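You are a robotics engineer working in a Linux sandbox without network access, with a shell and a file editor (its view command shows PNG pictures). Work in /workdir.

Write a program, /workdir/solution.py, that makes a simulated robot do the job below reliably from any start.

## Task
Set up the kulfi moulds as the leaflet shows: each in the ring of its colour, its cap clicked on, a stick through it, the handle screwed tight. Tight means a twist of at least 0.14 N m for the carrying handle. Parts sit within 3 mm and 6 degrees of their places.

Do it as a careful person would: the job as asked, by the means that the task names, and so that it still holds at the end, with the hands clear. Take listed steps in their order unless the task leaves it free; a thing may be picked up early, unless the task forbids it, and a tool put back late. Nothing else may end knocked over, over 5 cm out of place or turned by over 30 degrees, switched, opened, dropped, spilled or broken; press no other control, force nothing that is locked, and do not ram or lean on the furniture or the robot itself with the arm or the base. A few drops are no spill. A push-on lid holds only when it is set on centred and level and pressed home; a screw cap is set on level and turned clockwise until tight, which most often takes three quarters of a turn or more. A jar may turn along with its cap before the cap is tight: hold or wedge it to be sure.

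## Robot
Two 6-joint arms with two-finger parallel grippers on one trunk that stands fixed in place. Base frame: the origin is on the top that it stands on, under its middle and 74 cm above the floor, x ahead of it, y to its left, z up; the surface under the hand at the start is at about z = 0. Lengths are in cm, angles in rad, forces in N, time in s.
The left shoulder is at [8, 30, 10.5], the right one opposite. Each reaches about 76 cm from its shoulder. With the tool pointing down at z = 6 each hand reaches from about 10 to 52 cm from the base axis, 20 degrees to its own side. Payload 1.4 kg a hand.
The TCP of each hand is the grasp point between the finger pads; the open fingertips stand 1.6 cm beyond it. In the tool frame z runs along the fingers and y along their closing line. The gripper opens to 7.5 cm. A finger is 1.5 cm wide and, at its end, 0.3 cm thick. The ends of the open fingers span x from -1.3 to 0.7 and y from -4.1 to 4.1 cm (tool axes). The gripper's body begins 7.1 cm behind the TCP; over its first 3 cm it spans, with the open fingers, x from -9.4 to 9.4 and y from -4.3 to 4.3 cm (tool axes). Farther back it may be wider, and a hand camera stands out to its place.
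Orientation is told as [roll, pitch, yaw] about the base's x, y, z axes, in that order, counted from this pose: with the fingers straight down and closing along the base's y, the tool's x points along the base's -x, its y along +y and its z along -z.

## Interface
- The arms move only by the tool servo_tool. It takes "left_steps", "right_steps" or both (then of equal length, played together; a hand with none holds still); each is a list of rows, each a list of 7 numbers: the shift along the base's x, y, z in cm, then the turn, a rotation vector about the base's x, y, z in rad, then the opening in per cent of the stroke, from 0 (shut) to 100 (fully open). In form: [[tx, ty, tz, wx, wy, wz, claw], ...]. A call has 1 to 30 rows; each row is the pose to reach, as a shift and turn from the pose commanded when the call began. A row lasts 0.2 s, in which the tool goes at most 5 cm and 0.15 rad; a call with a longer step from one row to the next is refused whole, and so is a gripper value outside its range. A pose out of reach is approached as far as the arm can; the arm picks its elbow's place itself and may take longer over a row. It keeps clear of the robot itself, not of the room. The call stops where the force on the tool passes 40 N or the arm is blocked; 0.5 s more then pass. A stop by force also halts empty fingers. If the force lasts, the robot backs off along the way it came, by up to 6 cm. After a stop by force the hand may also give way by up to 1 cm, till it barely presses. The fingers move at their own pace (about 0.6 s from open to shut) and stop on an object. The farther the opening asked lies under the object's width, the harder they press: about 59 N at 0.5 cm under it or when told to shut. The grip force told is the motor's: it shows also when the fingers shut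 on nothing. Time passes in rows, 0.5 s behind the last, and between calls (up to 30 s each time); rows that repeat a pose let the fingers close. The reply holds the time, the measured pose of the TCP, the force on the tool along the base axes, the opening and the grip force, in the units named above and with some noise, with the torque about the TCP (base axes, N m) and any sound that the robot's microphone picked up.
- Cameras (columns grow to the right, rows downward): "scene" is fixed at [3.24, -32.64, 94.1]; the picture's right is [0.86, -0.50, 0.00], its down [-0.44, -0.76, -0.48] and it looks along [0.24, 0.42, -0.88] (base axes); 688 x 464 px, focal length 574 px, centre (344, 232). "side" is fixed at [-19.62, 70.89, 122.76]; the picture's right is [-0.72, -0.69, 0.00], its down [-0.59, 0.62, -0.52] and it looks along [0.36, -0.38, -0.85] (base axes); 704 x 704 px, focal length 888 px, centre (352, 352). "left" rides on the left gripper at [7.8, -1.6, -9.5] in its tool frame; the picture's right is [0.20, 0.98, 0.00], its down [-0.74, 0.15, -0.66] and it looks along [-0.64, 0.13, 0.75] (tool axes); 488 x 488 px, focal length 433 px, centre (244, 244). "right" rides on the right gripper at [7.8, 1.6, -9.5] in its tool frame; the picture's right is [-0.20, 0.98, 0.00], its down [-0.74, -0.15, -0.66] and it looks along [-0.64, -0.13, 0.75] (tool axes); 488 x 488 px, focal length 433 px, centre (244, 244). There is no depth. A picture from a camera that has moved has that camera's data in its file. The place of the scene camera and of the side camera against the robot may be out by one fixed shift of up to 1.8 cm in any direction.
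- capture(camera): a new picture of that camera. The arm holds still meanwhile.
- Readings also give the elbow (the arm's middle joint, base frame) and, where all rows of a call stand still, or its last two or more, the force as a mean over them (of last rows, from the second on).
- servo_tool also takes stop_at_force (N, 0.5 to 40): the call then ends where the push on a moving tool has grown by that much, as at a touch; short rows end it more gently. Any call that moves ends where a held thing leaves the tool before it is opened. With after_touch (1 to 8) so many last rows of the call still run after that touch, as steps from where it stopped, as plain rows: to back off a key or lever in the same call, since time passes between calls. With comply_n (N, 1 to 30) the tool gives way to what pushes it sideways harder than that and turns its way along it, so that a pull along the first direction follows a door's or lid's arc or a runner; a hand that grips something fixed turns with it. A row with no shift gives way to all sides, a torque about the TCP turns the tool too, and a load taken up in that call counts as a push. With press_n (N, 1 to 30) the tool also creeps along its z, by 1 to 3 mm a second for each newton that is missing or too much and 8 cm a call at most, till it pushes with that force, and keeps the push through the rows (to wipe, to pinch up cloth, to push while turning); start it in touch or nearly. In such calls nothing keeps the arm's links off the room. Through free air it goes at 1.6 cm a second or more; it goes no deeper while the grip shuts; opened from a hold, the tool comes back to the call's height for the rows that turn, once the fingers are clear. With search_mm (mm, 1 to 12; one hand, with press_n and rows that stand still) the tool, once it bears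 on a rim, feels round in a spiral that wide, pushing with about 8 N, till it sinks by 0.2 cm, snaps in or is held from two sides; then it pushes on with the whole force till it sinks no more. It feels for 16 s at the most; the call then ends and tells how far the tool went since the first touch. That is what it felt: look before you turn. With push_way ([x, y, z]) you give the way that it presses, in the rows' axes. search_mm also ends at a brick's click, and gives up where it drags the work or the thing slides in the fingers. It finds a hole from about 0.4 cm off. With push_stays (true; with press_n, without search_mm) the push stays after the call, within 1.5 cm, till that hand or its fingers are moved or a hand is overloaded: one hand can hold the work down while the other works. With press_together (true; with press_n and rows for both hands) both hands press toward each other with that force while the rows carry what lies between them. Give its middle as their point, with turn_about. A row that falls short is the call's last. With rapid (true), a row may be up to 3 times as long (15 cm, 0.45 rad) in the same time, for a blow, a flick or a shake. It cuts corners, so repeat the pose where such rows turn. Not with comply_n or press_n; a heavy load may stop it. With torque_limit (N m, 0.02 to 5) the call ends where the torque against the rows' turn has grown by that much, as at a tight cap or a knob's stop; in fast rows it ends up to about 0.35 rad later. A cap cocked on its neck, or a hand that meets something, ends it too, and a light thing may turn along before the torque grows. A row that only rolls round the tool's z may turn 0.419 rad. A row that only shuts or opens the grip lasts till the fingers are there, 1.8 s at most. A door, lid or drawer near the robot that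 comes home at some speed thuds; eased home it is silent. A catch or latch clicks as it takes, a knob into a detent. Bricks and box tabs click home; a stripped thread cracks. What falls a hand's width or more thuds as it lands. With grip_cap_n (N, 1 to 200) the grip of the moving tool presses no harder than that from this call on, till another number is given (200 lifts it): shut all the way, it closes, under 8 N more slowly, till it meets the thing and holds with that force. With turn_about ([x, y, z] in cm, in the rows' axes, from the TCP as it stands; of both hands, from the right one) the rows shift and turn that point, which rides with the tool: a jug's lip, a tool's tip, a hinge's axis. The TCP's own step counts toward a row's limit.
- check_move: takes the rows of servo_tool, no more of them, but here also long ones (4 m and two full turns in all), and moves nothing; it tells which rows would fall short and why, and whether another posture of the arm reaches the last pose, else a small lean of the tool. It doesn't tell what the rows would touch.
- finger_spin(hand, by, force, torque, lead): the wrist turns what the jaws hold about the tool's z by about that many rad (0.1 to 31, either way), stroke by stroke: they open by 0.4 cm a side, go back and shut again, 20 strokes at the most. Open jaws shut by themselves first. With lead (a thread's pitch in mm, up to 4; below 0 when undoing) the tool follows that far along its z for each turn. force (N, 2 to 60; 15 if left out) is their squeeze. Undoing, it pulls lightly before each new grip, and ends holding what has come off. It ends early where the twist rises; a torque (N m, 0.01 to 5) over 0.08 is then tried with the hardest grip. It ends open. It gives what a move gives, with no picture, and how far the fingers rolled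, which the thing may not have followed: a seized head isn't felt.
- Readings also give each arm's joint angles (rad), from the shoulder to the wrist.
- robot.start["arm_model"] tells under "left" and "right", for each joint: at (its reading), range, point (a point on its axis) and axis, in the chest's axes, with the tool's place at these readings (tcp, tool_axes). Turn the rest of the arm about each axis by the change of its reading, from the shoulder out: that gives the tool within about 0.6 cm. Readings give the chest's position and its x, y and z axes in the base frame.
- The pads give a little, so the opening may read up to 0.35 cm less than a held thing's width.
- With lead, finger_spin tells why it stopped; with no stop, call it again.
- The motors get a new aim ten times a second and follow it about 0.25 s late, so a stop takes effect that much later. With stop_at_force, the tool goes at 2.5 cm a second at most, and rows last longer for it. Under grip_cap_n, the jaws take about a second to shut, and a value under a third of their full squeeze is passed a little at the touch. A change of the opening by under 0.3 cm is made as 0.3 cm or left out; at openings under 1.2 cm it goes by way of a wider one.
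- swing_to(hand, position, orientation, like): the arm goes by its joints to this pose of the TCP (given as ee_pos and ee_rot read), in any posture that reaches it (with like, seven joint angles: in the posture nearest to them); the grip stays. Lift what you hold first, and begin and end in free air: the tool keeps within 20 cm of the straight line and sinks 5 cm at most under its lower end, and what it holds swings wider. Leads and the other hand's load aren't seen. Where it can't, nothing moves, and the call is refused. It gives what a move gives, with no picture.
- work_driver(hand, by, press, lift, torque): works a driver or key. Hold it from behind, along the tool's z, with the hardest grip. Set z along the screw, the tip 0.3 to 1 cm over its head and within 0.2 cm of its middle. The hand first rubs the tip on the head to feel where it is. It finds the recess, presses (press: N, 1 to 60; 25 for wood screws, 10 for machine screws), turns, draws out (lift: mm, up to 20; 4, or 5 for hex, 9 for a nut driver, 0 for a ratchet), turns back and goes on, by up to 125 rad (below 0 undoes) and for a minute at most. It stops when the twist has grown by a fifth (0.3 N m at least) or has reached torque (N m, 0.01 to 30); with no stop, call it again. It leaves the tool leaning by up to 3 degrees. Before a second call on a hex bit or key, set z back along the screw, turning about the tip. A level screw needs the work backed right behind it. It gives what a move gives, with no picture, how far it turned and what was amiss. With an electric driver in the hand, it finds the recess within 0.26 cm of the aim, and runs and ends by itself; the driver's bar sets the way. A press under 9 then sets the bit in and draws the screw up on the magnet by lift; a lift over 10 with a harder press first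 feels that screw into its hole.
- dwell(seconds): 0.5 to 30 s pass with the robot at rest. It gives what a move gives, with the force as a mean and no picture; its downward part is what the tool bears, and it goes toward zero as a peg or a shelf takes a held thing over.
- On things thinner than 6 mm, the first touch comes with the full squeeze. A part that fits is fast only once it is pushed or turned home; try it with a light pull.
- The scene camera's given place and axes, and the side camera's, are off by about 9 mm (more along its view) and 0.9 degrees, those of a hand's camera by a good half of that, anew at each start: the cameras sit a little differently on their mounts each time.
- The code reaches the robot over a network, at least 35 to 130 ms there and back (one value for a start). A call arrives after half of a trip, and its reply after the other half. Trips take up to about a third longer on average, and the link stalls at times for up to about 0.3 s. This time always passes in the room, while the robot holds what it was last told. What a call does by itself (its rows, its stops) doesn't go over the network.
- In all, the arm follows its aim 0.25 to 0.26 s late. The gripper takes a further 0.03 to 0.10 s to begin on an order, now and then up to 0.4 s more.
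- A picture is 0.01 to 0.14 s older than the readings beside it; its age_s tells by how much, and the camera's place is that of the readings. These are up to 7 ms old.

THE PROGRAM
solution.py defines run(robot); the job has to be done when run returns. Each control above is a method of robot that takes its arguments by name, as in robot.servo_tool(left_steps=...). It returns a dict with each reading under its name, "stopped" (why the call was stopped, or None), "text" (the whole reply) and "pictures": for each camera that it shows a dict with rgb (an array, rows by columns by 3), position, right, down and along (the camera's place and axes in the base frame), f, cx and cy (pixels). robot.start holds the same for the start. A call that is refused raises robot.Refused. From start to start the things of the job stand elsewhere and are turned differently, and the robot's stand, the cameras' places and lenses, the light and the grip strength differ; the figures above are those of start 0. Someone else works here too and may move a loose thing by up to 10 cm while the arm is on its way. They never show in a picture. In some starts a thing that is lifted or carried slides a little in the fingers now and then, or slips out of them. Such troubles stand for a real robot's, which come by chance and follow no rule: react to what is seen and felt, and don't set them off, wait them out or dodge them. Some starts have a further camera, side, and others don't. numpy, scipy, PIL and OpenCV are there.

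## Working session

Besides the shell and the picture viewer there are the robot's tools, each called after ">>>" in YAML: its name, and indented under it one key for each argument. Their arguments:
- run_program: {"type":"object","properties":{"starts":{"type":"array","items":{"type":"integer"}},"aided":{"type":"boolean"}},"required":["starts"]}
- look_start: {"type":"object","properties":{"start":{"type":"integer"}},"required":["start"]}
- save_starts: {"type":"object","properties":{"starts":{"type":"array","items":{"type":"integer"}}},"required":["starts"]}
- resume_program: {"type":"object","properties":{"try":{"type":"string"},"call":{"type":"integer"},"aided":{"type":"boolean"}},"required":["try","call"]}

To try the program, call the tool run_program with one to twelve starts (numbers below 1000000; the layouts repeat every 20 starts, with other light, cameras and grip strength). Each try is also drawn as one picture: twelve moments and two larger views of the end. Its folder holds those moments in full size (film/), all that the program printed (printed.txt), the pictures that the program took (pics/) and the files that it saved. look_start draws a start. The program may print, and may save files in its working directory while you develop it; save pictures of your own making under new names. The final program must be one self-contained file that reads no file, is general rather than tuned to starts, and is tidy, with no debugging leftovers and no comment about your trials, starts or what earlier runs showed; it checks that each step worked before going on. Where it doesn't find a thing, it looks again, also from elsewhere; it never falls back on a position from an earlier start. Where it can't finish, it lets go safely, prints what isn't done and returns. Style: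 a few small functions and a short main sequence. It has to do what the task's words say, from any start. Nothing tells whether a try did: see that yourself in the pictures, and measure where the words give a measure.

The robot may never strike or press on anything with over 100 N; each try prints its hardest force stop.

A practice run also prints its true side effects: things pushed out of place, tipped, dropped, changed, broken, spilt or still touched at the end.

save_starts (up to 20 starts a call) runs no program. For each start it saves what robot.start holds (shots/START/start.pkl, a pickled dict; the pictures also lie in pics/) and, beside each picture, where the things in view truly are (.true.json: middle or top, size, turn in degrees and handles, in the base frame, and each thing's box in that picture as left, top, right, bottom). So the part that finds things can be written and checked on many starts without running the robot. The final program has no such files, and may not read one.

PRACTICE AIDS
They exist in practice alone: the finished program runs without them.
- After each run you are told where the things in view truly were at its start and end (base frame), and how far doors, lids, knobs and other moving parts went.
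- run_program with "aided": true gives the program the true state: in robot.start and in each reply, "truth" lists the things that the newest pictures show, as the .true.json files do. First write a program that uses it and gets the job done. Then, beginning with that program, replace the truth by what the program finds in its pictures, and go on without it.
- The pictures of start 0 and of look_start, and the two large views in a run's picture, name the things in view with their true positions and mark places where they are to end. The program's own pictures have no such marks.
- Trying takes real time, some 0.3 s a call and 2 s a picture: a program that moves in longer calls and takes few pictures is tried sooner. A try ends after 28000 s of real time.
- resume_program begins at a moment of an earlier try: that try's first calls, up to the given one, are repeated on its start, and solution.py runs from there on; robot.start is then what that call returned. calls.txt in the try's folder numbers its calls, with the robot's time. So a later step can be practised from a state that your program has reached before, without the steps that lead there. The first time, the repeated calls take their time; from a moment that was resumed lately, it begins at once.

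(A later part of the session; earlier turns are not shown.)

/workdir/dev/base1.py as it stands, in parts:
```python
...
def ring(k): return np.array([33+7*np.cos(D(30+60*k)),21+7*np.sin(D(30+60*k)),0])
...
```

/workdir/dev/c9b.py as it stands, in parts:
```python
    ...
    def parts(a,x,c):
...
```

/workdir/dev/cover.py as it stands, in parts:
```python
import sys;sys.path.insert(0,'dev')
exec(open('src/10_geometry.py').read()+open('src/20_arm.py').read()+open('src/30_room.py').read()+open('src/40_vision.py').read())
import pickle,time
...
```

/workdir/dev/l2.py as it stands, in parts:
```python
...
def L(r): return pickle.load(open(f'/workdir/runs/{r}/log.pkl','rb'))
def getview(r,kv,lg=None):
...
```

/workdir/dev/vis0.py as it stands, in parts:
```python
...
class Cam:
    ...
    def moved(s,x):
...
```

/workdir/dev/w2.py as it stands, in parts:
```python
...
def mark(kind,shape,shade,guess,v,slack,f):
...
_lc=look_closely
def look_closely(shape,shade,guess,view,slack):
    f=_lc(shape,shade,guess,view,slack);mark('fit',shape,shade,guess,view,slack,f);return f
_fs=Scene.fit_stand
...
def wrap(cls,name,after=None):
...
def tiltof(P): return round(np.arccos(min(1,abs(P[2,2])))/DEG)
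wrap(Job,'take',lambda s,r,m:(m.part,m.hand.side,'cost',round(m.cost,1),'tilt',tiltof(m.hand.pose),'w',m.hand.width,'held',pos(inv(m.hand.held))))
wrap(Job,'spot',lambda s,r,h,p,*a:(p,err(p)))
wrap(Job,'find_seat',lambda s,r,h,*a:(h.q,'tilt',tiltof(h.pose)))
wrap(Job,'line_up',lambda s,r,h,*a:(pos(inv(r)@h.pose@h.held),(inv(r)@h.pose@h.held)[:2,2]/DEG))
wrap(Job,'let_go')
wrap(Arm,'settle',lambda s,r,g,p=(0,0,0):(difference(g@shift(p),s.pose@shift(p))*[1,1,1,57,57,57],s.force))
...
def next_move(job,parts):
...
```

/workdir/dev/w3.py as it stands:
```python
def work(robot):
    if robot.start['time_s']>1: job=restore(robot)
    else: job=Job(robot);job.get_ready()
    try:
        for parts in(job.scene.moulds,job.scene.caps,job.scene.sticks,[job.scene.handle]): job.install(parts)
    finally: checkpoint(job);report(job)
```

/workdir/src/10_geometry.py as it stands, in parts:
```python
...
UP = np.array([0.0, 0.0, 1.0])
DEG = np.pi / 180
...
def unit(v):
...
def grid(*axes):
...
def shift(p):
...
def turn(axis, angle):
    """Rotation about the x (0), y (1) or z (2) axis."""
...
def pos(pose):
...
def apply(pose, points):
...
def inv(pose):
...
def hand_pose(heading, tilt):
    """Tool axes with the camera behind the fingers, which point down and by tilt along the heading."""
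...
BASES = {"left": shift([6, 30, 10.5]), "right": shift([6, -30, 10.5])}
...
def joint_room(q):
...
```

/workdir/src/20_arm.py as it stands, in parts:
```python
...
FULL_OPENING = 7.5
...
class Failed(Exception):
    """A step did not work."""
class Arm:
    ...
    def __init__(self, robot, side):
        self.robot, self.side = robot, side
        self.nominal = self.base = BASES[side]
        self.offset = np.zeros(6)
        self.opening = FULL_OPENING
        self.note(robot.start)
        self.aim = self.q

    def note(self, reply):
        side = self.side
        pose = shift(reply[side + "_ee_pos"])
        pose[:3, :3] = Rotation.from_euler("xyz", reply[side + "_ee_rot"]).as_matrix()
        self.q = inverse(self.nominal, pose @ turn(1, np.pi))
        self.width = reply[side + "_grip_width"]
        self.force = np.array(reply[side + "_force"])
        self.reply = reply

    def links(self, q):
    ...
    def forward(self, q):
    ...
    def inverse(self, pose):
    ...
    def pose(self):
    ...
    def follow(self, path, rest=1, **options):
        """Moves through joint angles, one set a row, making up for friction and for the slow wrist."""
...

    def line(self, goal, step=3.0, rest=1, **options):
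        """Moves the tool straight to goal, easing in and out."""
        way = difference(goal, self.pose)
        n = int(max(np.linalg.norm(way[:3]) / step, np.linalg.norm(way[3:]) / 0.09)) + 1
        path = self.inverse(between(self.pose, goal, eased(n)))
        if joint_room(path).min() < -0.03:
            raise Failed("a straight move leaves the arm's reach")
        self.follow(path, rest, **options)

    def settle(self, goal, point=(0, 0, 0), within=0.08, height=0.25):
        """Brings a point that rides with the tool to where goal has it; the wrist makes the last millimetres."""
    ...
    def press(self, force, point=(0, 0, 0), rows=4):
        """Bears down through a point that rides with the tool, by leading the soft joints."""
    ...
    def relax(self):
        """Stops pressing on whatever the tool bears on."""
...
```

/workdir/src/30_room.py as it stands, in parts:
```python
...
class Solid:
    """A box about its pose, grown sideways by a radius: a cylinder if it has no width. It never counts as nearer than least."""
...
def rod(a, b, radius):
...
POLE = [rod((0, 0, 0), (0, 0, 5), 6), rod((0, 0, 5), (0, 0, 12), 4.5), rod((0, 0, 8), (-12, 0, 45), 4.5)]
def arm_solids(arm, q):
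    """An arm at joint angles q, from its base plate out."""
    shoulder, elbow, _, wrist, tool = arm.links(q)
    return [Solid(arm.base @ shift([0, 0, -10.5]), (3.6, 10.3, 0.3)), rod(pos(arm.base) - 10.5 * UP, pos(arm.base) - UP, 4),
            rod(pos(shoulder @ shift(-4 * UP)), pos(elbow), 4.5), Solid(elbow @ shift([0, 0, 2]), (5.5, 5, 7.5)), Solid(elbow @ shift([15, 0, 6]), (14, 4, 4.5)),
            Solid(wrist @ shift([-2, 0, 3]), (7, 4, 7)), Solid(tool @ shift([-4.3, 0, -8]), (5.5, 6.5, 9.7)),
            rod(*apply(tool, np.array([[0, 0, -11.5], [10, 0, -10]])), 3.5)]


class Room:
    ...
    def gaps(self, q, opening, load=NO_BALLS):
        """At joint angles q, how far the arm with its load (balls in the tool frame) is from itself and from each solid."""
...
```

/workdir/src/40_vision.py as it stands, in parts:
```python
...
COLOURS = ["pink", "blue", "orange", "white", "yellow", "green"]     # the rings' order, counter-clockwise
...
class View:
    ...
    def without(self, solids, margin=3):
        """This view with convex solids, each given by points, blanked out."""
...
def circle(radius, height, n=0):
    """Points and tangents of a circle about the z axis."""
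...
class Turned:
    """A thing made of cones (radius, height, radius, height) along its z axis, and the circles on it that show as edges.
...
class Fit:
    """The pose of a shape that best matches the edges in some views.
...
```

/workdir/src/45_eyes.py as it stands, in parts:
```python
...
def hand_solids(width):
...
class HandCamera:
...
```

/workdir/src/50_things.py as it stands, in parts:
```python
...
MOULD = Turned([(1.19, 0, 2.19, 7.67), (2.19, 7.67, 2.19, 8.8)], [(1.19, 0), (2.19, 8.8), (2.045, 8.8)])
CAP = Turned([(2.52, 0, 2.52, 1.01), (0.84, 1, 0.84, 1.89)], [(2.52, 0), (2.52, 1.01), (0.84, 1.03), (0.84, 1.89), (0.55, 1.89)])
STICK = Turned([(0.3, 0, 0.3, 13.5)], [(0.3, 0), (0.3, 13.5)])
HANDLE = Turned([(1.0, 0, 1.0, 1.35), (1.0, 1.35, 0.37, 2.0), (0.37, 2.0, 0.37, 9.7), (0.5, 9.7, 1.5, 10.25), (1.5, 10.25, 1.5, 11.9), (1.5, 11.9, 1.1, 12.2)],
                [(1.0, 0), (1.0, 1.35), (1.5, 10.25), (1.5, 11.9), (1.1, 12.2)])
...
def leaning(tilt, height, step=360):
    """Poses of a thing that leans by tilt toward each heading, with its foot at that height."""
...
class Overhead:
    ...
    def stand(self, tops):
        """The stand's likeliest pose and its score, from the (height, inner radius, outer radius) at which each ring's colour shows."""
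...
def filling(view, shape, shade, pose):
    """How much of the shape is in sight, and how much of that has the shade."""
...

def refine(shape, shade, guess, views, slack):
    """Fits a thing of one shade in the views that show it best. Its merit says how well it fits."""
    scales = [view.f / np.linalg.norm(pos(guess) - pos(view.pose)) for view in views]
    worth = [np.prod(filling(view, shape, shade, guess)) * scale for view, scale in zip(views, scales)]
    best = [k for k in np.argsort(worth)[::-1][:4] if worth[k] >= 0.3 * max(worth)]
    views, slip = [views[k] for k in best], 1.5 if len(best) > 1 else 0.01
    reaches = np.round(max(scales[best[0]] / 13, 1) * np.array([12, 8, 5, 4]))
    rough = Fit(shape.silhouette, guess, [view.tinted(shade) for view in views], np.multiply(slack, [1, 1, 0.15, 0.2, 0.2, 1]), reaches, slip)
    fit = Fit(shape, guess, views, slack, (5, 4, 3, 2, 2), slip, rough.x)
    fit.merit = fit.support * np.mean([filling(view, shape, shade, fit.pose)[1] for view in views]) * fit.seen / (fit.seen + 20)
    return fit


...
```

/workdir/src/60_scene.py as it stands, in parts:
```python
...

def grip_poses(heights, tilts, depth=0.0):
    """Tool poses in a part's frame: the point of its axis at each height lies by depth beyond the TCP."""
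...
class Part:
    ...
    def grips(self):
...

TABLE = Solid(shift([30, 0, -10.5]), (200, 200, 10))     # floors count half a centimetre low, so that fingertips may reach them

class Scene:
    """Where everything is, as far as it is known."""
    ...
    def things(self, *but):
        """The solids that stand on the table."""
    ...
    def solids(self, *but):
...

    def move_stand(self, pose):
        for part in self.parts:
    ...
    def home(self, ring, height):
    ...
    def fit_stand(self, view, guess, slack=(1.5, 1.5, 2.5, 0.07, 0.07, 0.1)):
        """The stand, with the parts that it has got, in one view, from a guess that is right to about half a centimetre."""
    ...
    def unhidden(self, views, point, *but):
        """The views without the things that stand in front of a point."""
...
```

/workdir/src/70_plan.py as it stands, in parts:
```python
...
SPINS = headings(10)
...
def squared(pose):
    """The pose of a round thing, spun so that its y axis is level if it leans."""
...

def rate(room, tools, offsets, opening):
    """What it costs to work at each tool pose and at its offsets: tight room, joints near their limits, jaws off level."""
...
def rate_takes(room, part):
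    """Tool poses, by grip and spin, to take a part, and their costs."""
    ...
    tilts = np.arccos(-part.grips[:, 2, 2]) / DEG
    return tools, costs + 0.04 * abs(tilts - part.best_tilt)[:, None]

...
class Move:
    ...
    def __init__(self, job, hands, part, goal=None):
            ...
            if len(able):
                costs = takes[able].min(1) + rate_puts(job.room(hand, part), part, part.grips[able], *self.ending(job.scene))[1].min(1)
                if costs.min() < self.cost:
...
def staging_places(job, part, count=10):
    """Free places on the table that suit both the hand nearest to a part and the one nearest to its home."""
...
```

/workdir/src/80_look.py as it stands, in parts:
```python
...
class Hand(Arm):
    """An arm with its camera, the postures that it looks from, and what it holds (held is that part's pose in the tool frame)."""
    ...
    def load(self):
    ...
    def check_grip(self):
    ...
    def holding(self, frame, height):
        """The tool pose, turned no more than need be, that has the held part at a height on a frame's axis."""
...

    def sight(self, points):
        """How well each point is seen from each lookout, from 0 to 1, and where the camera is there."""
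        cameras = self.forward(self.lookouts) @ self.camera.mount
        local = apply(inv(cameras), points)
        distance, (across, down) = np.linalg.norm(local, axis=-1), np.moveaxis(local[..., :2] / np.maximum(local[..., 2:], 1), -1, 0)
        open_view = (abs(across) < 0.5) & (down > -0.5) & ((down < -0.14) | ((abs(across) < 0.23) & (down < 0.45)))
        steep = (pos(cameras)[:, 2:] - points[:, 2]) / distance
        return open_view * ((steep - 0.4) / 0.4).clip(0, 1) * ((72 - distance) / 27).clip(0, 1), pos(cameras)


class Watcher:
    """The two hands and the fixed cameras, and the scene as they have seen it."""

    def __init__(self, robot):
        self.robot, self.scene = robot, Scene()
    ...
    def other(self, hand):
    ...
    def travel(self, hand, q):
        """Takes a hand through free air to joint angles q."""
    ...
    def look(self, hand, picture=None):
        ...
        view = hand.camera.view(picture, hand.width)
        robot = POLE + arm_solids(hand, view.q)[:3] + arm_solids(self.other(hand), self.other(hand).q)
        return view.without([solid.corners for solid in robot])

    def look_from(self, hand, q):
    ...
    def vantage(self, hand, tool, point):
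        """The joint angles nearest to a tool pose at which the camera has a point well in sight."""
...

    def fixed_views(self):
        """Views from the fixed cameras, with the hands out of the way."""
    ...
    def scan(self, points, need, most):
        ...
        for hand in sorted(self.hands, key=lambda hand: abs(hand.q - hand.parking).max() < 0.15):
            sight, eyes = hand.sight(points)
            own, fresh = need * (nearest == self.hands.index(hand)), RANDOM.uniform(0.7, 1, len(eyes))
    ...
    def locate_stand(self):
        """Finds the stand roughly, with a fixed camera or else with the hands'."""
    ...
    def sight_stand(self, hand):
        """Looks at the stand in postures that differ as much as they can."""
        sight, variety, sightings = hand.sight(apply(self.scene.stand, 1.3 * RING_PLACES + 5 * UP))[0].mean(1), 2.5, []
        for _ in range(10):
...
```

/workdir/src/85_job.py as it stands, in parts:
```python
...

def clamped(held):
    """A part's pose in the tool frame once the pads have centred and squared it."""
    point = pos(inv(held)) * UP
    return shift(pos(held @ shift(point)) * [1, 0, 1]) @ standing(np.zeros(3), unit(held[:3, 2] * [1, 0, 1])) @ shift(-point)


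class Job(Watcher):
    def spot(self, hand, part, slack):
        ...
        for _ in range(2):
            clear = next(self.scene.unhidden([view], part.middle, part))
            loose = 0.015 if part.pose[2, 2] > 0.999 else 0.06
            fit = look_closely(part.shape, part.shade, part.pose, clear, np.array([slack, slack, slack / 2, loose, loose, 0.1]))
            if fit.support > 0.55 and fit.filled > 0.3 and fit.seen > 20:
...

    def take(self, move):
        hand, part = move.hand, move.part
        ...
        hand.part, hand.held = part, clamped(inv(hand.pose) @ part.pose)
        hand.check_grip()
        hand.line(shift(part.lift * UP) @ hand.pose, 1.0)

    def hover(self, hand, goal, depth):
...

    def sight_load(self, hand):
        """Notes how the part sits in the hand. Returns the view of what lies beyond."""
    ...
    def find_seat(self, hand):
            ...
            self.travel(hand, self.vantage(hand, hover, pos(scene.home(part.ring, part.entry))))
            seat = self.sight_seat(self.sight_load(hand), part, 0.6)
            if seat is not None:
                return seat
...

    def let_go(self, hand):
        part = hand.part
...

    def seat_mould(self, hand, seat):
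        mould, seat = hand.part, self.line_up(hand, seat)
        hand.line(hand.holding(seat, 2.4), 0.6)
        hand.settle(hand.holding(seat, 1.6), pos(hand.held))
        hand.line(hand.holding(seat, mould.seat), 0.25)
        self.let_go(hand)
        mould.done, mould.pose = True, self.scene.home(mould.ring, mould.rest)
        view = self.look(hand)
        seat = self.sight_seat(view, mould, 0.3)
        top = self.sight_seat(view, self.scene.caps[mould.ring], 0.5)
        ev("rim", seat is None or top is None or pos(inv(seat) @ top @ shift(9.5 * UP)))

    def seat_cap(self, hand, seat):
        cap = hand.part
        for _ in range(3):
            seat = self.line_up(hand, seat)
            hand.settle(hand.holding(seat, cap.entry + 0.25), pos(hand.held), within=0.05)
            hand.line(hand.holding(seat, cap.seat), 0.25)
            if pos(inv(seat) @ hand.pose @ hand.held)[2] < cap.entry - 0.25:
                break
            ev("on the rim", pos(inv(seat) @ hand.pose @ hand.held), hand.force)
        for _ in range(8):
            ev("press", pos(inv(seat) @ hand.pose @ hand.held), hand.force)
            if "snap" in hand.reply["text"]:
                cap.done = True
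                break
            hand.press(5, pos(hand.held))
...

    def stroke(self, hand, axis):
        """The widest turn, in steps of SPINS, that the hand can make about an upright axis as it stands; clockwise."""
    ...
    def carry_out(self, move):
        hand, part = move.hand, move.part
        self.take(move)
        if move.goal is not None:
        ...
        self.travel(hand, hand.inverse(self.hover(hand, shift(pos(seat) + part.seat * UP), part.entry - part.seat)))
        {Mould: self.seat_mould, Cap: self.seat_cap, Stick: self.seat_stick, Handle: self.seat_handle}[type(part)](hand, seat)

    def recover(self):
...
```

View /workdir/v/m.png

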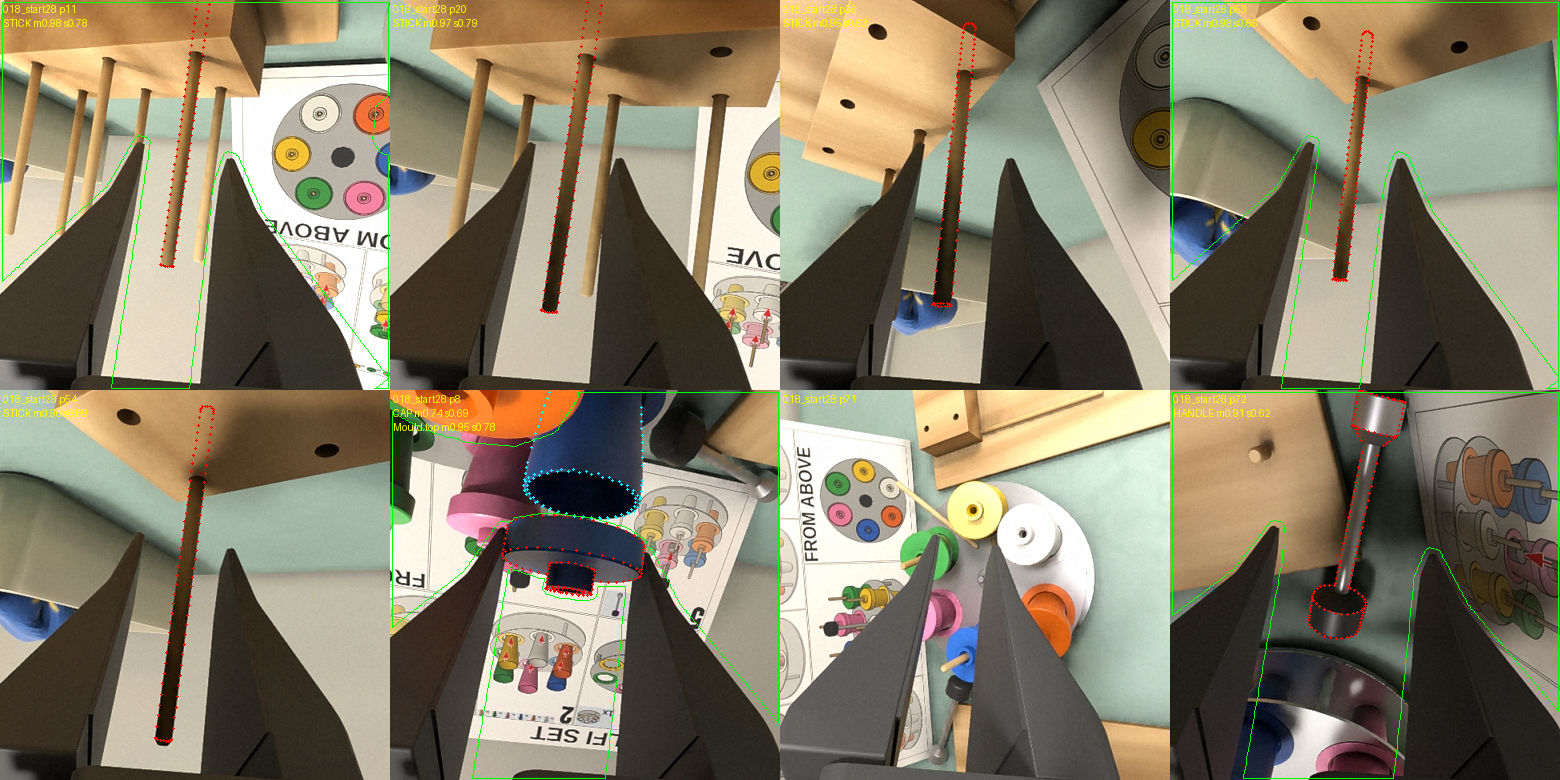

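```bash
cd /workdir && cat > dev/off.py <<'EOF'
exec(open('/workdir/dev/l2.py').read())
def ev(*a): pass
def checkpoint(j): pass
def offline(run,k):
    S=pickle.load(open(f'/workdir/runs/{run}/states.pkl','rb'));st=S[k]
    job=Job.__new__(Job);sc=job.scene=Scene();job.corrections=st['corr']
    sc.stand,sc.spots=st['stand'],st['spots']
    for n in('boards','fixtures','clutter'): setattr(sc,n,[Solid(*x) for x in st[n]])
    for p,d in zip(sc.parts,st['parts']): vars(p).update(d)
    job.hands=[]
    for side,d,d0 in zip(('left','right'),st['hands'],S[0]['hands']):
        h=Hand.__new__(Hand);h.side=side;h.nominal=BASES[side];c=h.camera=HandCamera.__new__(HandCamera);c.arm=h;c.mount,c.told,c.grey=d['mount'],d['told'],d['grey']
        h.q,h.width,h.base,h.offset,h.aim,h.opening,h.held,h.lookouts=d['q'],d['width'],d['base'],d['offset'],d['aim'],d['opening'],d['held'],d0['lookouts']
        h.part=None if d['part'] is None else sc.parts[d['part']];h.parking=np.array([1.4 if side=='left' else -1.4,-.4,1.3,1.1,0,0]);job.hands.append(h)
    return job
def tiltof(P): return np.round(np.arccos(np.clip(abs(P[...,2,2]),0,1))/DEG)
EOF
cat > /tmp/a.py <<'EOF'
exec(open('/workdir/dev/off.py').read())
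job=offline('018_start28',-1);sc=job.scene;H=sc.handle
print(H.pose,sc.stand[:2,3],[ (pos(f.pose),f.half) for f in sc.fixtures],[ (pos(f.pose),f.half) for f in sc.boards+sc.clutter])
for h in job.hands:
    room=job.room(h);tools,c=rate_takes(room,H)
    print(h.side,c.min(1).round(1))
h=job.hands[0];room=job.room(h)
tools=squared(H.pose)@SPINS@H.grips[:,None]
for g in range(14):
    for k in (0,18):
        t=tools[g,k]
        if t[2,2]<0:
            q=h.inverse(shift(np.outer([0,5],UP))@t);G=room.gaps(q,5.5).min(0);print(g,k,round(float(tiltof(t))),q[0],joint_room(q),G.argmin(),G.min().round(2))
for sp in staging_places(job,H): print(pos(sp),end=' ')
lg=L('018_start28');r='018_start28'
true=np.array([[x,y,0.9] for x in(40.7,44.7) for y in(1.5,-3.5,-8.5)])
for rad in(.33,.38):
  SH=Turned([(0.3,3.5,0.3,13.5)],[(0.3,13.5),(rad,3.5)])
  for m in lg['marks']:
    if m['shape']=='STICK' and m['guess'][2,2]>.99:
        v=getview(r,m['view'],lg);t=true[np.linalg.norm(true-pos(m['guess']),axis=1).argmin()]
        f=look_closely(SH,'wood',shift(t+[.3,-.3,.1]),v,np.array([.7,.7,.42,.008,.008,.1]))
        print(rad,m['view']['n'],pos(m['pose'])-t,pos(f.pose@shift(6*UP))-t-6*UP,f.support.round(2),(f.x[3:5]/DEG))
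EOF
python3 /tmp/a.py
```

```text
[[ 0.82 -0.39 -0.42 49.5 ]
 [-0.37  0.2  -0.91 42.19]
 [ 0.44  0.9   0.02  1.36]
 [ 0.    0.    0.    1.  ]] [38.37 19.14] [(array([58.42, 21.01, 12.77]), array([ 1., 21., 16.], dtype=float32)), (array([61.49, 21.05,  1.  ]), array([10., 21.,  1.], dtype=float32)), (array([43.01, -3.32,  2.2 ]), array([4. , 7.5, 2.2], dtype=float32))] [(array([32.37, -3.43, -0.01]), array([14.5, 11. ,  0.4], dtype=float32)), (array([32.07, 45.09, -0.01]), array([14.5, 11. ,  0.4], dtype=float32)), (array([25.25, 72.47,  0.  ]), array([4.25, 6.75, 2.5 ], dtype=float32)), (array([25.25, 72.47,  0.  ]), array([ 5.25,  7.75, 11.  ], dtype=float32)), (array([ 58.  , -31.03,   0.  ]), array([7.75, 9.5 , 2.5 ], dtype=float32)), (array([ 58.  , -31.03,   0.  ]), array([ 8.75, 10.5 , 11.  ], dtype=float32)), (array([65.  , 48.22,  0.  ]), array([4. , 2.5, 2.5], dtype=float32)), (array([65.  , 48.22,  0.  ]), array([ 5. ,  3.5, 11. ], dtype=float32))]
left [inf inf inf inf inf inf inf inf inf inf inf inf inf inf inf inf inf inf inf inf inf inf inf inf inf inf inf inf]
right [inf inf inf inf inf inf inf inf inf inf inf inf inf inf inf inf inf inf inf inf inf inf inf inf inf inf inf inf]
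0 18 39 [-0.15  0.47  1.95  0.53  0.62  1.91] [0.14 0.15] 49 -3.11
1 18 33 [-0.12  0.45  1.91  0.62  0.51  1.93] [0.13 0.13] 22 -1.94
2 18 27 [-0.08  0.45  1.85  0.71  0.41  1.94] [0.11 0.11] 22 -1.49
3 18 21 [-0.04  0.46  1.79  0.79  0.31  1.97] [0.09 0.09] 22 -0.93
4 18 13 [0.01 0.48 1.7  0.91 0.17 2.01] [0.05 0.05] 38 -0.35
5 18 1 [ 0.1   0.57  1.5   1.13 -0.05  2.09] [-0.03 -0.03] 6 0.35
6 18 15 [ 0.19  0.7   1.26  1.38 -0.25  2.19] [-0.13 -0.13] 6 0.23
7 0 39 [ 0.01  0.43  1.79  0.63  0.57 -1.03] [0.91 0.72] 16 -2.34
8 0 33 [ 0.05  0.45  1.71  0.72  0.47 -1.02] [0.82 0.63] 19 -2.42
9 0 27 [ 0.09  0.49  1.63  0.81  0.37 -1.01] [0.73 0.54] 19 -2.19
10 0 21 [ 0.13  0.53  1.55  0.9   0.28 -0.99] [0.64 0.45] 36 -2.1
11 0 13 [ 0.18  0.61  1.42  1.02  0.16 -0.96] [0.52 0.33] 36 -0.92
12 0 1 [ 0.26  0.77  1.17  1.26 -0.05 -0.89] [0.28 0.08] 13 -1.28
13 0 15 [ 0.33  1.    0.83  1.54 -0.22 -0.81] [-0.01 -0.26] 13 -2.12
[34.   45.22  0.9 ] [32.   39.22  0.9 ] [30.   49.22  0.9 ] [24.   51.22  0.9 ] [24.   -0.78  0.9 ] [14.   57.22  0.  ] [14.    3.22  0.  ] [10.   61.22  0.  ] [ 4.   61.22  0.  ] [ 8.   55.22  0.  ] 0.33 11 [ 1.01 -0.37  0.08] [ 0.42 -0.05 -0.03] 0.89 [-0.31  0.48]
0.33 12 [ 0.92 -0.32  0.25] [ 0.87 -0.25  0.21] 0.87 [-0.33  0.36]
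0.33 19 [ 0.9  -0.36  0.21] [ 1.   -0.34  0.22] 0.89 [-0.45  0.26]
0.33 20 [ 0.88 -0.34  0.29] [ 0.95 -0.3   0.27] 0.88 [-0.48  0.4 ]
0.33 26 [ 0.81 -0.21  0.22] [ 0.47 -0.04  0.21] 0.89 [-0.66  0.38]
0.33 27 [ 0.77 -0.21  0.28] [ 0.49 -0.06  0.23] 0.87 [-0.61  0.65]
0.33 35 [ 0.41 -0.17 -0.03] [ 0.45 -0.35 -0.38] 0.82 [ 0.08 -0.5 ]
0.33 36 [ 0.4  -0.17  0.04] [ 0.4  -0.29  0.14] 0.81 [-0.12 -0.64]
0.33 45 [ 0.99 -0.51  0.15] [ 0.89 -0.05  0.21] 0.76 [-0.63  1.78]
0.33 46 [ 0.92 -0.58  0.22] [ 0.84 -0.11  0.23] 0.82 [-0.39  2.11]
0.33 53 [ 1.65 -0.49  0.26] [0.88 0.04 0.33] 0.73 [0.26 0.8 ]
0.33 54 [ 1.54 -0.26  0.34] [0.97 0.15 0.21] 0.72 [0.03 0.47]
0.38 11 [ 1.01 -0.37  0.08] [ 0.48 -0.07 -0.03] 0.9 [-0.3   0.49]
0.38 12 [ 0.92 -0.32  0.25] [ 1.02 -0.32 -0.24] 0.94 [-0.36  0.28]
0.38 19 [ 0.9  -0.36  0.21] [ 0.5  -0.09  0.12] 0.89 [-0.32  0.49]
0.38 20 [ 0.88 -0.34  0.29] [ 0.5  -0.1   0.11] 0.88 [-0.43  0.49]
0.38 26 [ 0.81 -0.21  0.22] [ 0.53 -0.05  0.21] 0.91 [-0.66  0.36]
0.38 27 [ 0.77 -0.21  0.28] [ 0.54 -0.08  0.24] 0.91 [-0.64  0.51]
0.38 35 [ 0.41 -0.17 -0.03] [ 0.37 -0.19 -0.1 ] 0.85 [ 0.42 -0.36]
0.38 36 [ 0.4  -0.17  0.04] [ 0.38 -0.23 -0.2 ] 0.85 [ 0.14 -0.51]
0.38 45 [ 0.99 -0.51  0.15] [ 0.93 -0.11  0.21] 0.74 [-0.7   1.77]
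0.38 46 [ 0.92 -0.58  0.22] [ 0.91 -0.2   0.23] 0.8 [-0.43  2.07]
0.38 53 [ 1.65 -0.49  0.26] [0.92 0.02 0.32] 0.74 [0.24 0.79]
0.38 54 [ 1.54 -0.26  0.34] [0.95 0.16 0.21] 0.71 [0.02 0.52]
```

```bash
cd /workdir && python3 - <<'EOF'
def edit(p,*pairs):
    p='/workdir/'+p;s=open(p).read()
    for a,b in pairs:
        assert a in s,(p,a)
        s=s.replace(a,b)
    open(p,'w').write(s)
open('/workdir/dev/ed.py','w').write('''def edit(p,*pairs):
    p='/workdir/'+p;s=open(p).read()
    for a,b in pairs:
        assert a in s,(p,a)
        s=s.replace(a,b)
    open(p,'w').write(s)
def between_(p,a,b,new):
    p='/workdir/'+p;s=open(p).read();i=s.index(a);j=s.index(b,i) if b else len(s);open(p,'w').write(s[:i]+new+s[j:])
''')
exec(open('/workdir/dev/ed.py').read())
edit('src/20_arm.py',
('''    def line(self, goal, step=3.0, rest=1, **options):
        """Moves the tool straight to goal, easing in and out."""''','''    def line(self, goal, step=3.0, rest=1):
        """Moves the tool straight to goal, easing in and out; a joint at its limit stays there."""'''),
("min() < -0.03:","min() < -0.25:"),("self.follow(path, rest, **options)","self.follow(path, rest)"),
("        self.opening = FULL_OPENING\n","        self.opening, self.snapped = FULL_OPENING, False\n"),
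("        self.reply = reply\n","        self.snapped |= \"snap\" in reply.get(\"text\", \"\")\n        self.reply = reply\n"))
edit('src/30_room.py',
('''    """An arm at joint angles q, from its base plate out."""''','''    """An arm at joint angles q, from its base plate out to its fingers."""'''),
('''Solid(tool @ shift([-4.3, 0, -8]), (5.5, 6.5, 9.7)),
            rod(*apply(tool, np.array([[0, 0, -11.5], [10, 0, -10]])), 3.5)]''','''Solid(tool @ shift([-4.3, 0, -12]), (5.5, 5, 5.5)),
            rod(*apply(tool, np.array([[0, 0, -11.5], [10, 0, -10]])), 3.5), Solid(tool @ shift([-4.3, 0, -2.5]), (5.5, 6.5, 4.2))]'''))
between_('src/50_things.py','def look_closely',None,'''def look_closely(shape, shade, guess, views, slack):
    """Fits a thing that lies within a centimetre of a guess in near views."""
    steps = grid(*[[-0.4, 0, 0.4] if room > 0.4 else [0] for room in slack[:3]])
    starts = [np.r_[step, np.zeros(3 + 2 * len(views))] for step in steps[abs(steps).sum(1) < 0.9]]
    fits = [Fit(shape, guess, views, slack, (8, 6, 4, 3, 2, 2), start=start) for start in starts] + [refine(shape, shade, guess, views, slack, 0.01)]
    for fit in fits:
        fit.filled = filling(views[0], shape, shade, fit.pose)[1]
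    return max(fits, key=lambda fit: fit.support * (1 + fit.filled) * fit.seen / (fit.seen + 20) * np.exp(-0.02 * np.sum((fit.x[:6] / slack)**2)))
''')
edit('src/50_things.py',("def refine(shape, shade, guess, views, slack):","def refine(shape, shade, guess, views, slack, slip=1.5):"),
("    views, slip = [views[k] for k in best], 1.5 if len(best) > 1 else 0.01\n","    views = [views[k] for k in best]\n"),
("HANDLE = Turned","STICK_IN_HOLDER = Turned([(0.3, 3.5, 0.3, 13.5)], [(0.38, 3.5), (0.3, 13.5)])\nHANDLE = Turned"),
("    views = [views[k] for k in best]\n","    views, slip = [views[k] for k in best], slip if len(best) > 1 else 0.01\n"))
between_('src/60_scene.py','def grip_poses','TABLE = Solid','''def grip_poses(heights, tilts, depth=0.0, skews=(0,)):
    """Tool poses in a part's frame: the point of its axis at each height lies by depth beyond the TCP."""
    return np.array([shift(height * UP) @ hand_pose(0, tilt * DEG) @ shift([0.2, 0, -depth]) @ turn(2, skew * DEG)
                     for height, tilt, skew in grid(heights, tilts, skews)])


def either_way(*tilts):
    return np.r_[tilts, np.negative(tilts)]


def axis_balls(*balls):
    return np.array([[0, 0, height, radius] for height, radius in balls], float)


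class Part:
    """A loose part. Its pose has its foot for origin and its axis for z.

    shape, top: all of it, and what shows once it is home. rests: how it may lie about. balls: the room it takes in the hand.
    Heights of its foot: entry, where it meets its seat; seat, where the hand lets go; rest, where it ends.
    It is lined up by gap over its entry, to within play; a thin part takes both hands' cameras for that.
    """

    lift, opening, thin = 5.5, FULL_OPENING, False

    def __init__(self, shade, ring=None):
        self.shade, self.ring = shade, ring
        self.pose, self.done = None, False

    def __str__(self):
        return type(self).__name__.lower() if self.ring is None else f"{COLOURS[self.ring]} {type(self).__name__.lower()}"

    @property
    def lying(self):
        return self.pose[2, 2] < 0.6

    @property
    def middle(self):
        return pos(self.pose @ shift(self.shape.length / 2 * UP))

    @property
    def grips(self):
        return self.lying_grips if self.lying else self.standing_grips

    @property
    def shown(self):
        return self.top if self.done else self.shape

    def approach(self, tools):
        """From where the open hand comes in to these poses."""
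        return 5 * unit(UP - tools[..., :3, 1] * tools[..., 2:3, 1])


class Mould(Part):
    shape, top = MOULD, Turned([(1.8, 4.7, 2.19, 7.67), (2.19, 7.67, 2.19, 8.8)], [(2.19, 8.8), (2.045, 8.8)])
    rests = leaning(0, 0.45) + leaning(83, 1.6, 18) + leaning(28, 0.8, 45)
    balls = axis_balls((1, 1.4), (3, 1.6), (5, 1.9), (7.3, 2.4))
    standing_grips = grip_poses([7.5], [5, 15, 25, 35, 45, -15, -30])
    lying_grips = grip_poses([7.2], either_way(48, 55, 62, 70, 83, 96, 110, 124), 0.2)
    widths, force, best_tilt = (3.7, 4.7), 15, 22
    entry, seat, rest, gap, play = 5.0, 0.7, 0.7, 0.8, 0.3


class Cap(Part):
    shape = top = CAP
    rests = leaning(0, 0.45)
    balls = np.c_[circle(1.6, 0.6, 6)[0], np.full(6, 1.0)]
    standing_grips = lying_grips = grip_poses([0.62], [0, 10, 20, 30, 40, -12], 1.15)
    widths, force, best_tilt = (4.6, 5.3), 30, 12
    entry, seat, rest, gap, play = 9.5, 8.7, 8.7, 1.6, 0.15


class Stick(Part):
    shape, top = STICK, Turned([(0.3, 9.7, 0.3, 13.5)], [(0.3, 13.5)])
    rests = leaning(90, 0.7, 6)
    balls = axis_balls(*[(height, 0.4) for height in np.arange(0.3, 13.5, 1.6)])
    standing_grips = np.concatenate([grip_poses([height], [tilt], 0.6) for height, tilt in [(6.9, 22), (6.4, 30), (5.7, 38), (5.3, 46), (5.2, 54)]])
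    lying_grips = grip_poses([4.5], either_way(48, 55, 62, 76, 90), 1.3)
    widths, force, best_tilt, opening, lift, thin = (0.25, 0.9), 40, 25, 3.0, 4.5, True
    entry, seat, rest, gap, play = 10.6, 7.6, 1.1, 0.7, 0.12

    @property
    def shown(self):
        return super().shown if self.done or self.lying else STICK_IN_HOLDER

    def approach(self, tools):
        return super().approach(tools) if self.lying else -4.5 * tools[..., :3, 2]


class Handle(Part):
    shape = top = HANDLE
    rests = leaning(87.5, 1.4, 8)
    balls = axis_balls((0.8, 1.2), (3, 0.5), (5, 0.5), (7, 0.5), (9, 0.6), (11, 1.8))
    standing_grips = grip_poses([11.1], [8, 15, 22, 30], -0.3)
    lying_grips = np.concatenate([grip_poses([5.8, 7.2], either_way(50, 56, 62, 68), 0.95),
                                  grip_poses([3.6, 6.5], either_way(76, 90, 104, 118), 0.95, (-18, 0, 18))])
    force, best_tilt, opening, thin = 40, 15, 5.0, True
    entry, seat, rest, gap, play = 6.6, 5.6, 5.3, 0.8, 0.12

    @property
    def widths(self):
        return (0.4, 1.1) if self.lying else (2.6, 3.3)


''')
edit('src/70_plan.py',("    return tools, costs + 0.04 * abs(tilts - part.best_tilt)[:, None]","    return tools, costs + (0.04 * abs(tilts - part.best_tilt) + 6 * abs(part.grips[:, 2, 1]))[:, None]"),
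("part.grips[able], *self.ending","inv(clamped(inv(part.grips[able]))), *self.ending"),
('''def rate(room''','''def clamped(held):
    """A part's pose in the tool frame once the pads have centred and squared it."""
    point = pos(inv(held)) * UP
    return shift(pos(held @ shift(point)) * [1, 0, 1]) @ turn(1, np.arctan2(held[..., 0, 2], held[..., 2, 2])) @ shift(-point)


def rate(room'''))
between_('src/80_look.py','    def sight(self','class Watcher','''    def sight(self, points):
        """How well each point is seen from each lookout, from 0 to 1, and the way from it to the camera."""
        cameras = self.forward(self.lookouts) @ self.camera.mount
        local = apply(inv(cameras), points)
        across, down = np.moveaxis(local[..., :2] / np.maximum(local[..., 2:], 1), -1, 0)
        open_view = (abs(across) < 0.5) & (down > -0.5) & ((down < -0.14) | ((abs(across) < 0.23) & (down < 0.45)))
        return open_view * ((72 - np.linalg.norm(local, axis=-1)) / 27).clip(0, 1), pos(cameras)[:, None] - points

    def sight_from_above(self, points):
        sight, ways = self.sight(points)
        return sight * ((unit(ways)[..., 2] - 0.4) / 0.4).clip(0, 1), ways[:, 0]


''')
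edit('src/80_look.py',("sight, eyes = hand.sight(points)","sight, eyes = hand.sight_from_above(points)"),("hand.sight(apply(self.scene.stand","hand.sight_from_above(apply(self.scene.stand"),
('''        robot = POLE + arm_solids(hand, view.q)[:3] + arm_solids(self.other(hand), self.other(hand).q)
        return view.without([solid.corners for solid in robot])
''','''        other = self.other(hand)
        robot = POLE + arm_solids(hand, view.q)[:3] + arm_solids(other, other.q)[:-1]
        return view.without([solid.corners for solid in robot]).without([apply(other.pose, finger) for finger in hand_solids(other.width)], 8)
'''),
('''    def fixed_views(self):''','''    def watch(self, hand, point):
        """Brings the other hand to where its camera sees a point by this one's fingers from the side."""
        other, parking, hand.parking = self.other(hand), hand.parking, hand.q
        try:
            sight, ways = (values[:, 0] for values in other.sight(point + np.array([[0, 0, 0.5]])))
            worth = sight * abs(unit(ways) @ hand.pose[:3, 1])**2 / np.linalg.norm(ways, axis=1).clip(25) / (8 + abs(other.lookouts - other.q).sum(1))
            best = np.argsort(worth)[::-1][:150]
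            rays = point + unit(ways[best])[:, None] * np.arange(4, 16, 0.5)[:, None]
            in_sight = np.min([solid.gap(rays).min(1) for solid in self.scene.things(hand.part)], 0) > 0.6
            clear = self.room(other).gaps(other.lookouts[best], FULL_OPENING).min(-1) > 4
            self.travel(other, other.lookouts[best[(clear * (1 + in_sight)).argmax()]] if clear.any() else other.parking)
        finally:
            hand.parking = parking

    def fixed_views(self):'''))
p='src/85_job.py'
between_(p,'def clamped','class Job','')
edit(p,("look_closely(part.shape, part.shade, part.pose, clear, np.array([slack, slack, slack / 2, loose, loose, 0.1]))","look_closely(part.shown, part.shade, part.pose, [clear], np.array([slack, slack, 0.6 * slack, loose, loose, 0.1]))"),
("clear = next(self.scene.unhidden([view], part.middle, part))","clear = next(self.scene.unhidden([view], apply(part.pose, part.shown.core)[1], *self.scene.stack(part)))"),
("    def take(self, move):","    def take(self, move, lift):"),("shift(part.lift * UP) @ hand.pose, 1.0)","shift(lift * UP) @ hand.pose, 1.0)"),("self.take(move)","self.take(move, part.lift)"))
between_(p,'    def sight_load','    def let_go','''    def sight_load(self, hand, *views):
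        """Notes how the part sits in the hand, by some views of it."""
        part, views = hand.part, [copy.copy(view) for view in views]
        for view in views:
            view.pose = inv(hand.pose) @ view.pose
        loose = 0.3 if part.thin and len(views) == 1 else 1
        fit = look_closely(part.shape, part.shade, hand.held, views, np.array([0.8 * loose, 0.12, 0.5 * loose, 0.012, 0.12 * loose, 0.012]))
        if fit.support > 0.45:
            hand.held = fit.pose

    def sight_seat(self, view, part, slack):
        """The frame, at table height, on whose axis a part belongs; None if the view doesn't show it."""
        scene, slack = self.scene, np.array([slack, slack, 0.6 * slack, 0.015, 0.015, slack / 12])
        for hand in self.hands:
            view = view.without([solid.corners for solid in hand.part.shape.solids(hand.pose @ hand.held)] if hand.part else [])
        under = {Cap: scene.moulds, Stick: scene.caps}.get(type(part))
        if under is None:
            fit = scene.fit_stand(view, scene.stand, slack)
            if fit.support > 0.5 and fit.seen > 40:
                scene.move_stand(fit.pose)
                return fit.pose @ inv(scene.stand) @ scene.home(part.ring, 0)
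        else:
            under = under[part.ring]
            clear = next(scene.unhidden([view], apply(under.pose, under.top.core)[1], part, *scene.stack(under)))
            fit = look_closely(under.top, under.shade, under.pose, [clear], slack)
            if fit.support > 0.55 and fit.seen > 30:
                under.pose = fit.pose
                return fit.pose @ shift(-under.rest * UP)
        return None

    def find_seat(self, hand):
        """Carries the held part to where its seat is in sight, and finds the stand anew if it has been moved."""
        part, scene = hand.part, self.scene
        for _ in range(3):
            hover = self.hover(hand, scene.home(part.ring, part.seat), part.entry - part.seat)
            self.travel(hand, self.vantage(hand, hover, pos(scene.home(part.ring, part.entry))))
            hand.check_grip()
            view = self.look(hand)
            self.sight_load(hand, view)
            seat = self.sight_seat(view, part, 0.7)
            if seat is not None:
                return seat
            self.locate_stand()
        raise Failed(f"the place for the {part} can't be made out")

    def measure(self, hand, seat, slack):
        """Looks at the held part and its seat together. Returns the seat's frame."""
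        hand.check_grip()
        part, view = hand.part, self.look(hand)
        side = self.look(self.other(hand)) if part.thin else None
        if part.thin:
            there = self.sight_seat(side, part, 0.7)
        else:
            self.sight_load(hand, view)
        here = self.sight_seat(view, part, slack)
        seat = seat if here is None else here
        if part.thin and there is not None:
            side.pose = shift(pos((seat - there) @ shift(part.entry * UP))) @ side.pose
            self.sight_load(hand, view, next(self.scene.unhidden([side], pos(hand.pose @ hand.held) + UP, *self.scene.stack(part))))
        return seat

    def line_up(self, hand, seat):
        """Holds the part just over its seat. Returns the seat's frame as seen from there."""
        part = hand.part
        for n in range(5):
            hand.settle(hand.holding(seat, part.entry + part.gap + 0.4 * part.thin * (n == 0)), pos(hand.held), within=0.05)
            seat = self.measure(hand, seat, 0.25 if n else 0.45)
            miss = inv(seat) @ hand.pose @ hand.held
            ev("miss", pos(miss), miss[:2, 2] / DEG)
            if np.hypot(*miss[:2, 3]) < part.play and miss[2, 2] > np.cos(2.5 * DEG):
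                break
        return seat

    def enter(self, hand, seat, depth):
        """Lines the held part up and lowers it by depth into its seat, anew if it meets the rim. Returns the seat's frame."""
        part = hand.part
        for _ in range(4):
            seat = self.line_up(hand, seat)
            hand.settle(hand.holding(seat, part.entry + 0.3), pos(hand.held), within=0.05)
            hand.line(hand.holding(seat, part.entry - depth), 0.25)
            ev("enter", pos(inv(seat) @ hand.pose @ hand.held), hand.force)
            if pos(inv(seat) @ hand.pose @ hand.held)[2] < part.entry - depth / 2:
                return seat
        raise Failed(f"the {part} doesn't go in")

''')
between_(p,'    def seat_mould','    def stroke','''    def seat_mould(self, hand, seat):
        seat = self.enter(hand, seat, 1.2)
        hand.line(hand.holding(seat, 2.0), 0.6)
        hand.settle(hand.holding(seat, 1.6), pos(hand.held))
        hand.line(hand.holding(seat, Mould.seat), 0.25)

    def seat_cap(self, hand, seat):
        hand.snapped = False
        for _ in range(3):
            seat = self.enter(hand, seat, 0.6)
            for _ in range(8):
                hand.press(5, pos(hand.held))
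                ev("press", pos(inv(seat) @ hand.pose @ hand.held), hand.force)
                if hand.snapped:
                    return
            hand.relax()
        raise Failed(f"the {hand.part} doesn't click")

    def seat_stick(self, hand, seat):
        seat = self.enter(hand, seat, 0.8)
        hand.line(hand.holding(seat, Stick.seat), 0.5)
        ev("stick", pos(inv(seat) @ hand.pose @ hand.held), hand.force)
        if pos(inv(seat) @ hand.pose @ hand.held)[2] > Stick.seat + 1:
            raise Failed("the stick is stuck")

''')
edit(p,("        self.sight_load(hand)\n        hand.settle(shift(depth","        hand.check_grip()\n        self.sight_load(hand, self.look(hand))\n        hand.settle(shift(depth"),
("        self.sight_load(hand)\n        checkpoint","        self.measure(hand, seat, 0.3)\n        checkpoint"),
('''        {Mould: self.seat_mould, Cap: self.seat_cap, Stick: self.seat_stick, Handle: self.seat_handle}[type(part)](hand, seat)
''','''        if part.thin:
            self.watch(hand, pos(seat) + (part.entry + 1) * UP)
        {Mould: self.seat_mould, Cap: self.seat_cap, Stick: self.seat_stick, Handle: self.seat_handle}[type(part)](hand, seat)
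        self.let_go(hand)
        part.done, part.pose = True, seat @ shift(part.rest * UP)
'''))
edit('src/60_scene.py',('''    def move_stand(''','''    def stack(self, part):
        """The part, and the parts under it in its ring."""
        column = [] if part.ring is None or not (part.done or part.thin) else [self.moulds[part.ring], self.caps[part.ring]]
        return [part] + column[:self.parts.index(part) // len(COLOURS)]

    def move_stand('''))
edit('dev/w2.py',('''def look_closely(shape,shade,guess,view,slack):
    f=_lc(shape,shade,guess,view,slack);mark('fit',shape,shade,guess,view,slack,f);return f''','''def look_closely(shape,shade,guess,views,slack):
    f=_lc(shape,shade,guess,views,slack)
    for view in views: mark('fit',shape,shade,guess,view,slack,f)
    return f'''),("lambda s,r,m:(m.part","lambda s,r,m,*a:(m.part"),("wrap(Job,'line_up',lambda s,r,h,*a:(pos(inv(r)@h.pose@h.held),(inv(r)@h.pose@h.held)[:2,2]/DEG))\n",""))
EOF
./mk.sh dev/w2.py dev/w3.py
cat > /tmp/a.py <<'EOF'
exec(open('/workdir/dev/off.py').read())
job=offline('018_start28',-1);sc=job.scene;H=sc.handle
for i in range(3):
    t=time.time();m=next_move(job,[H]);print(m.hand.side,m.cost,tiltof(m.tool),m.goal is not None and m.goal[:3,2:].T,time.time()-t)
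    if m.goal is None: break
    H.pose=m.goal
print([(s['call']) for s in pickle.load(open('/workdir/runs/018_start28/states.pkl','rb'))])
EOF
python3 /tmp/a.py
```

```text
left 8.462528312132761 1.0 [[-0.71 -0.71  0.05]
 [34.31 53.53  1.87]] 2.8298428058624268
left 2.8037287156657147 37.0 [[ 0.    0.    1.  ]
 [ 8.   55.22  0.  ]] 0.6495847702026367
left 2.121506267428534 22.0 False 0.019778966903686523
[364, 401, 448, 477, 501, 534, 576, 606, 643, 671, 671, 671, 671, 671, 671, 671, 671]
```

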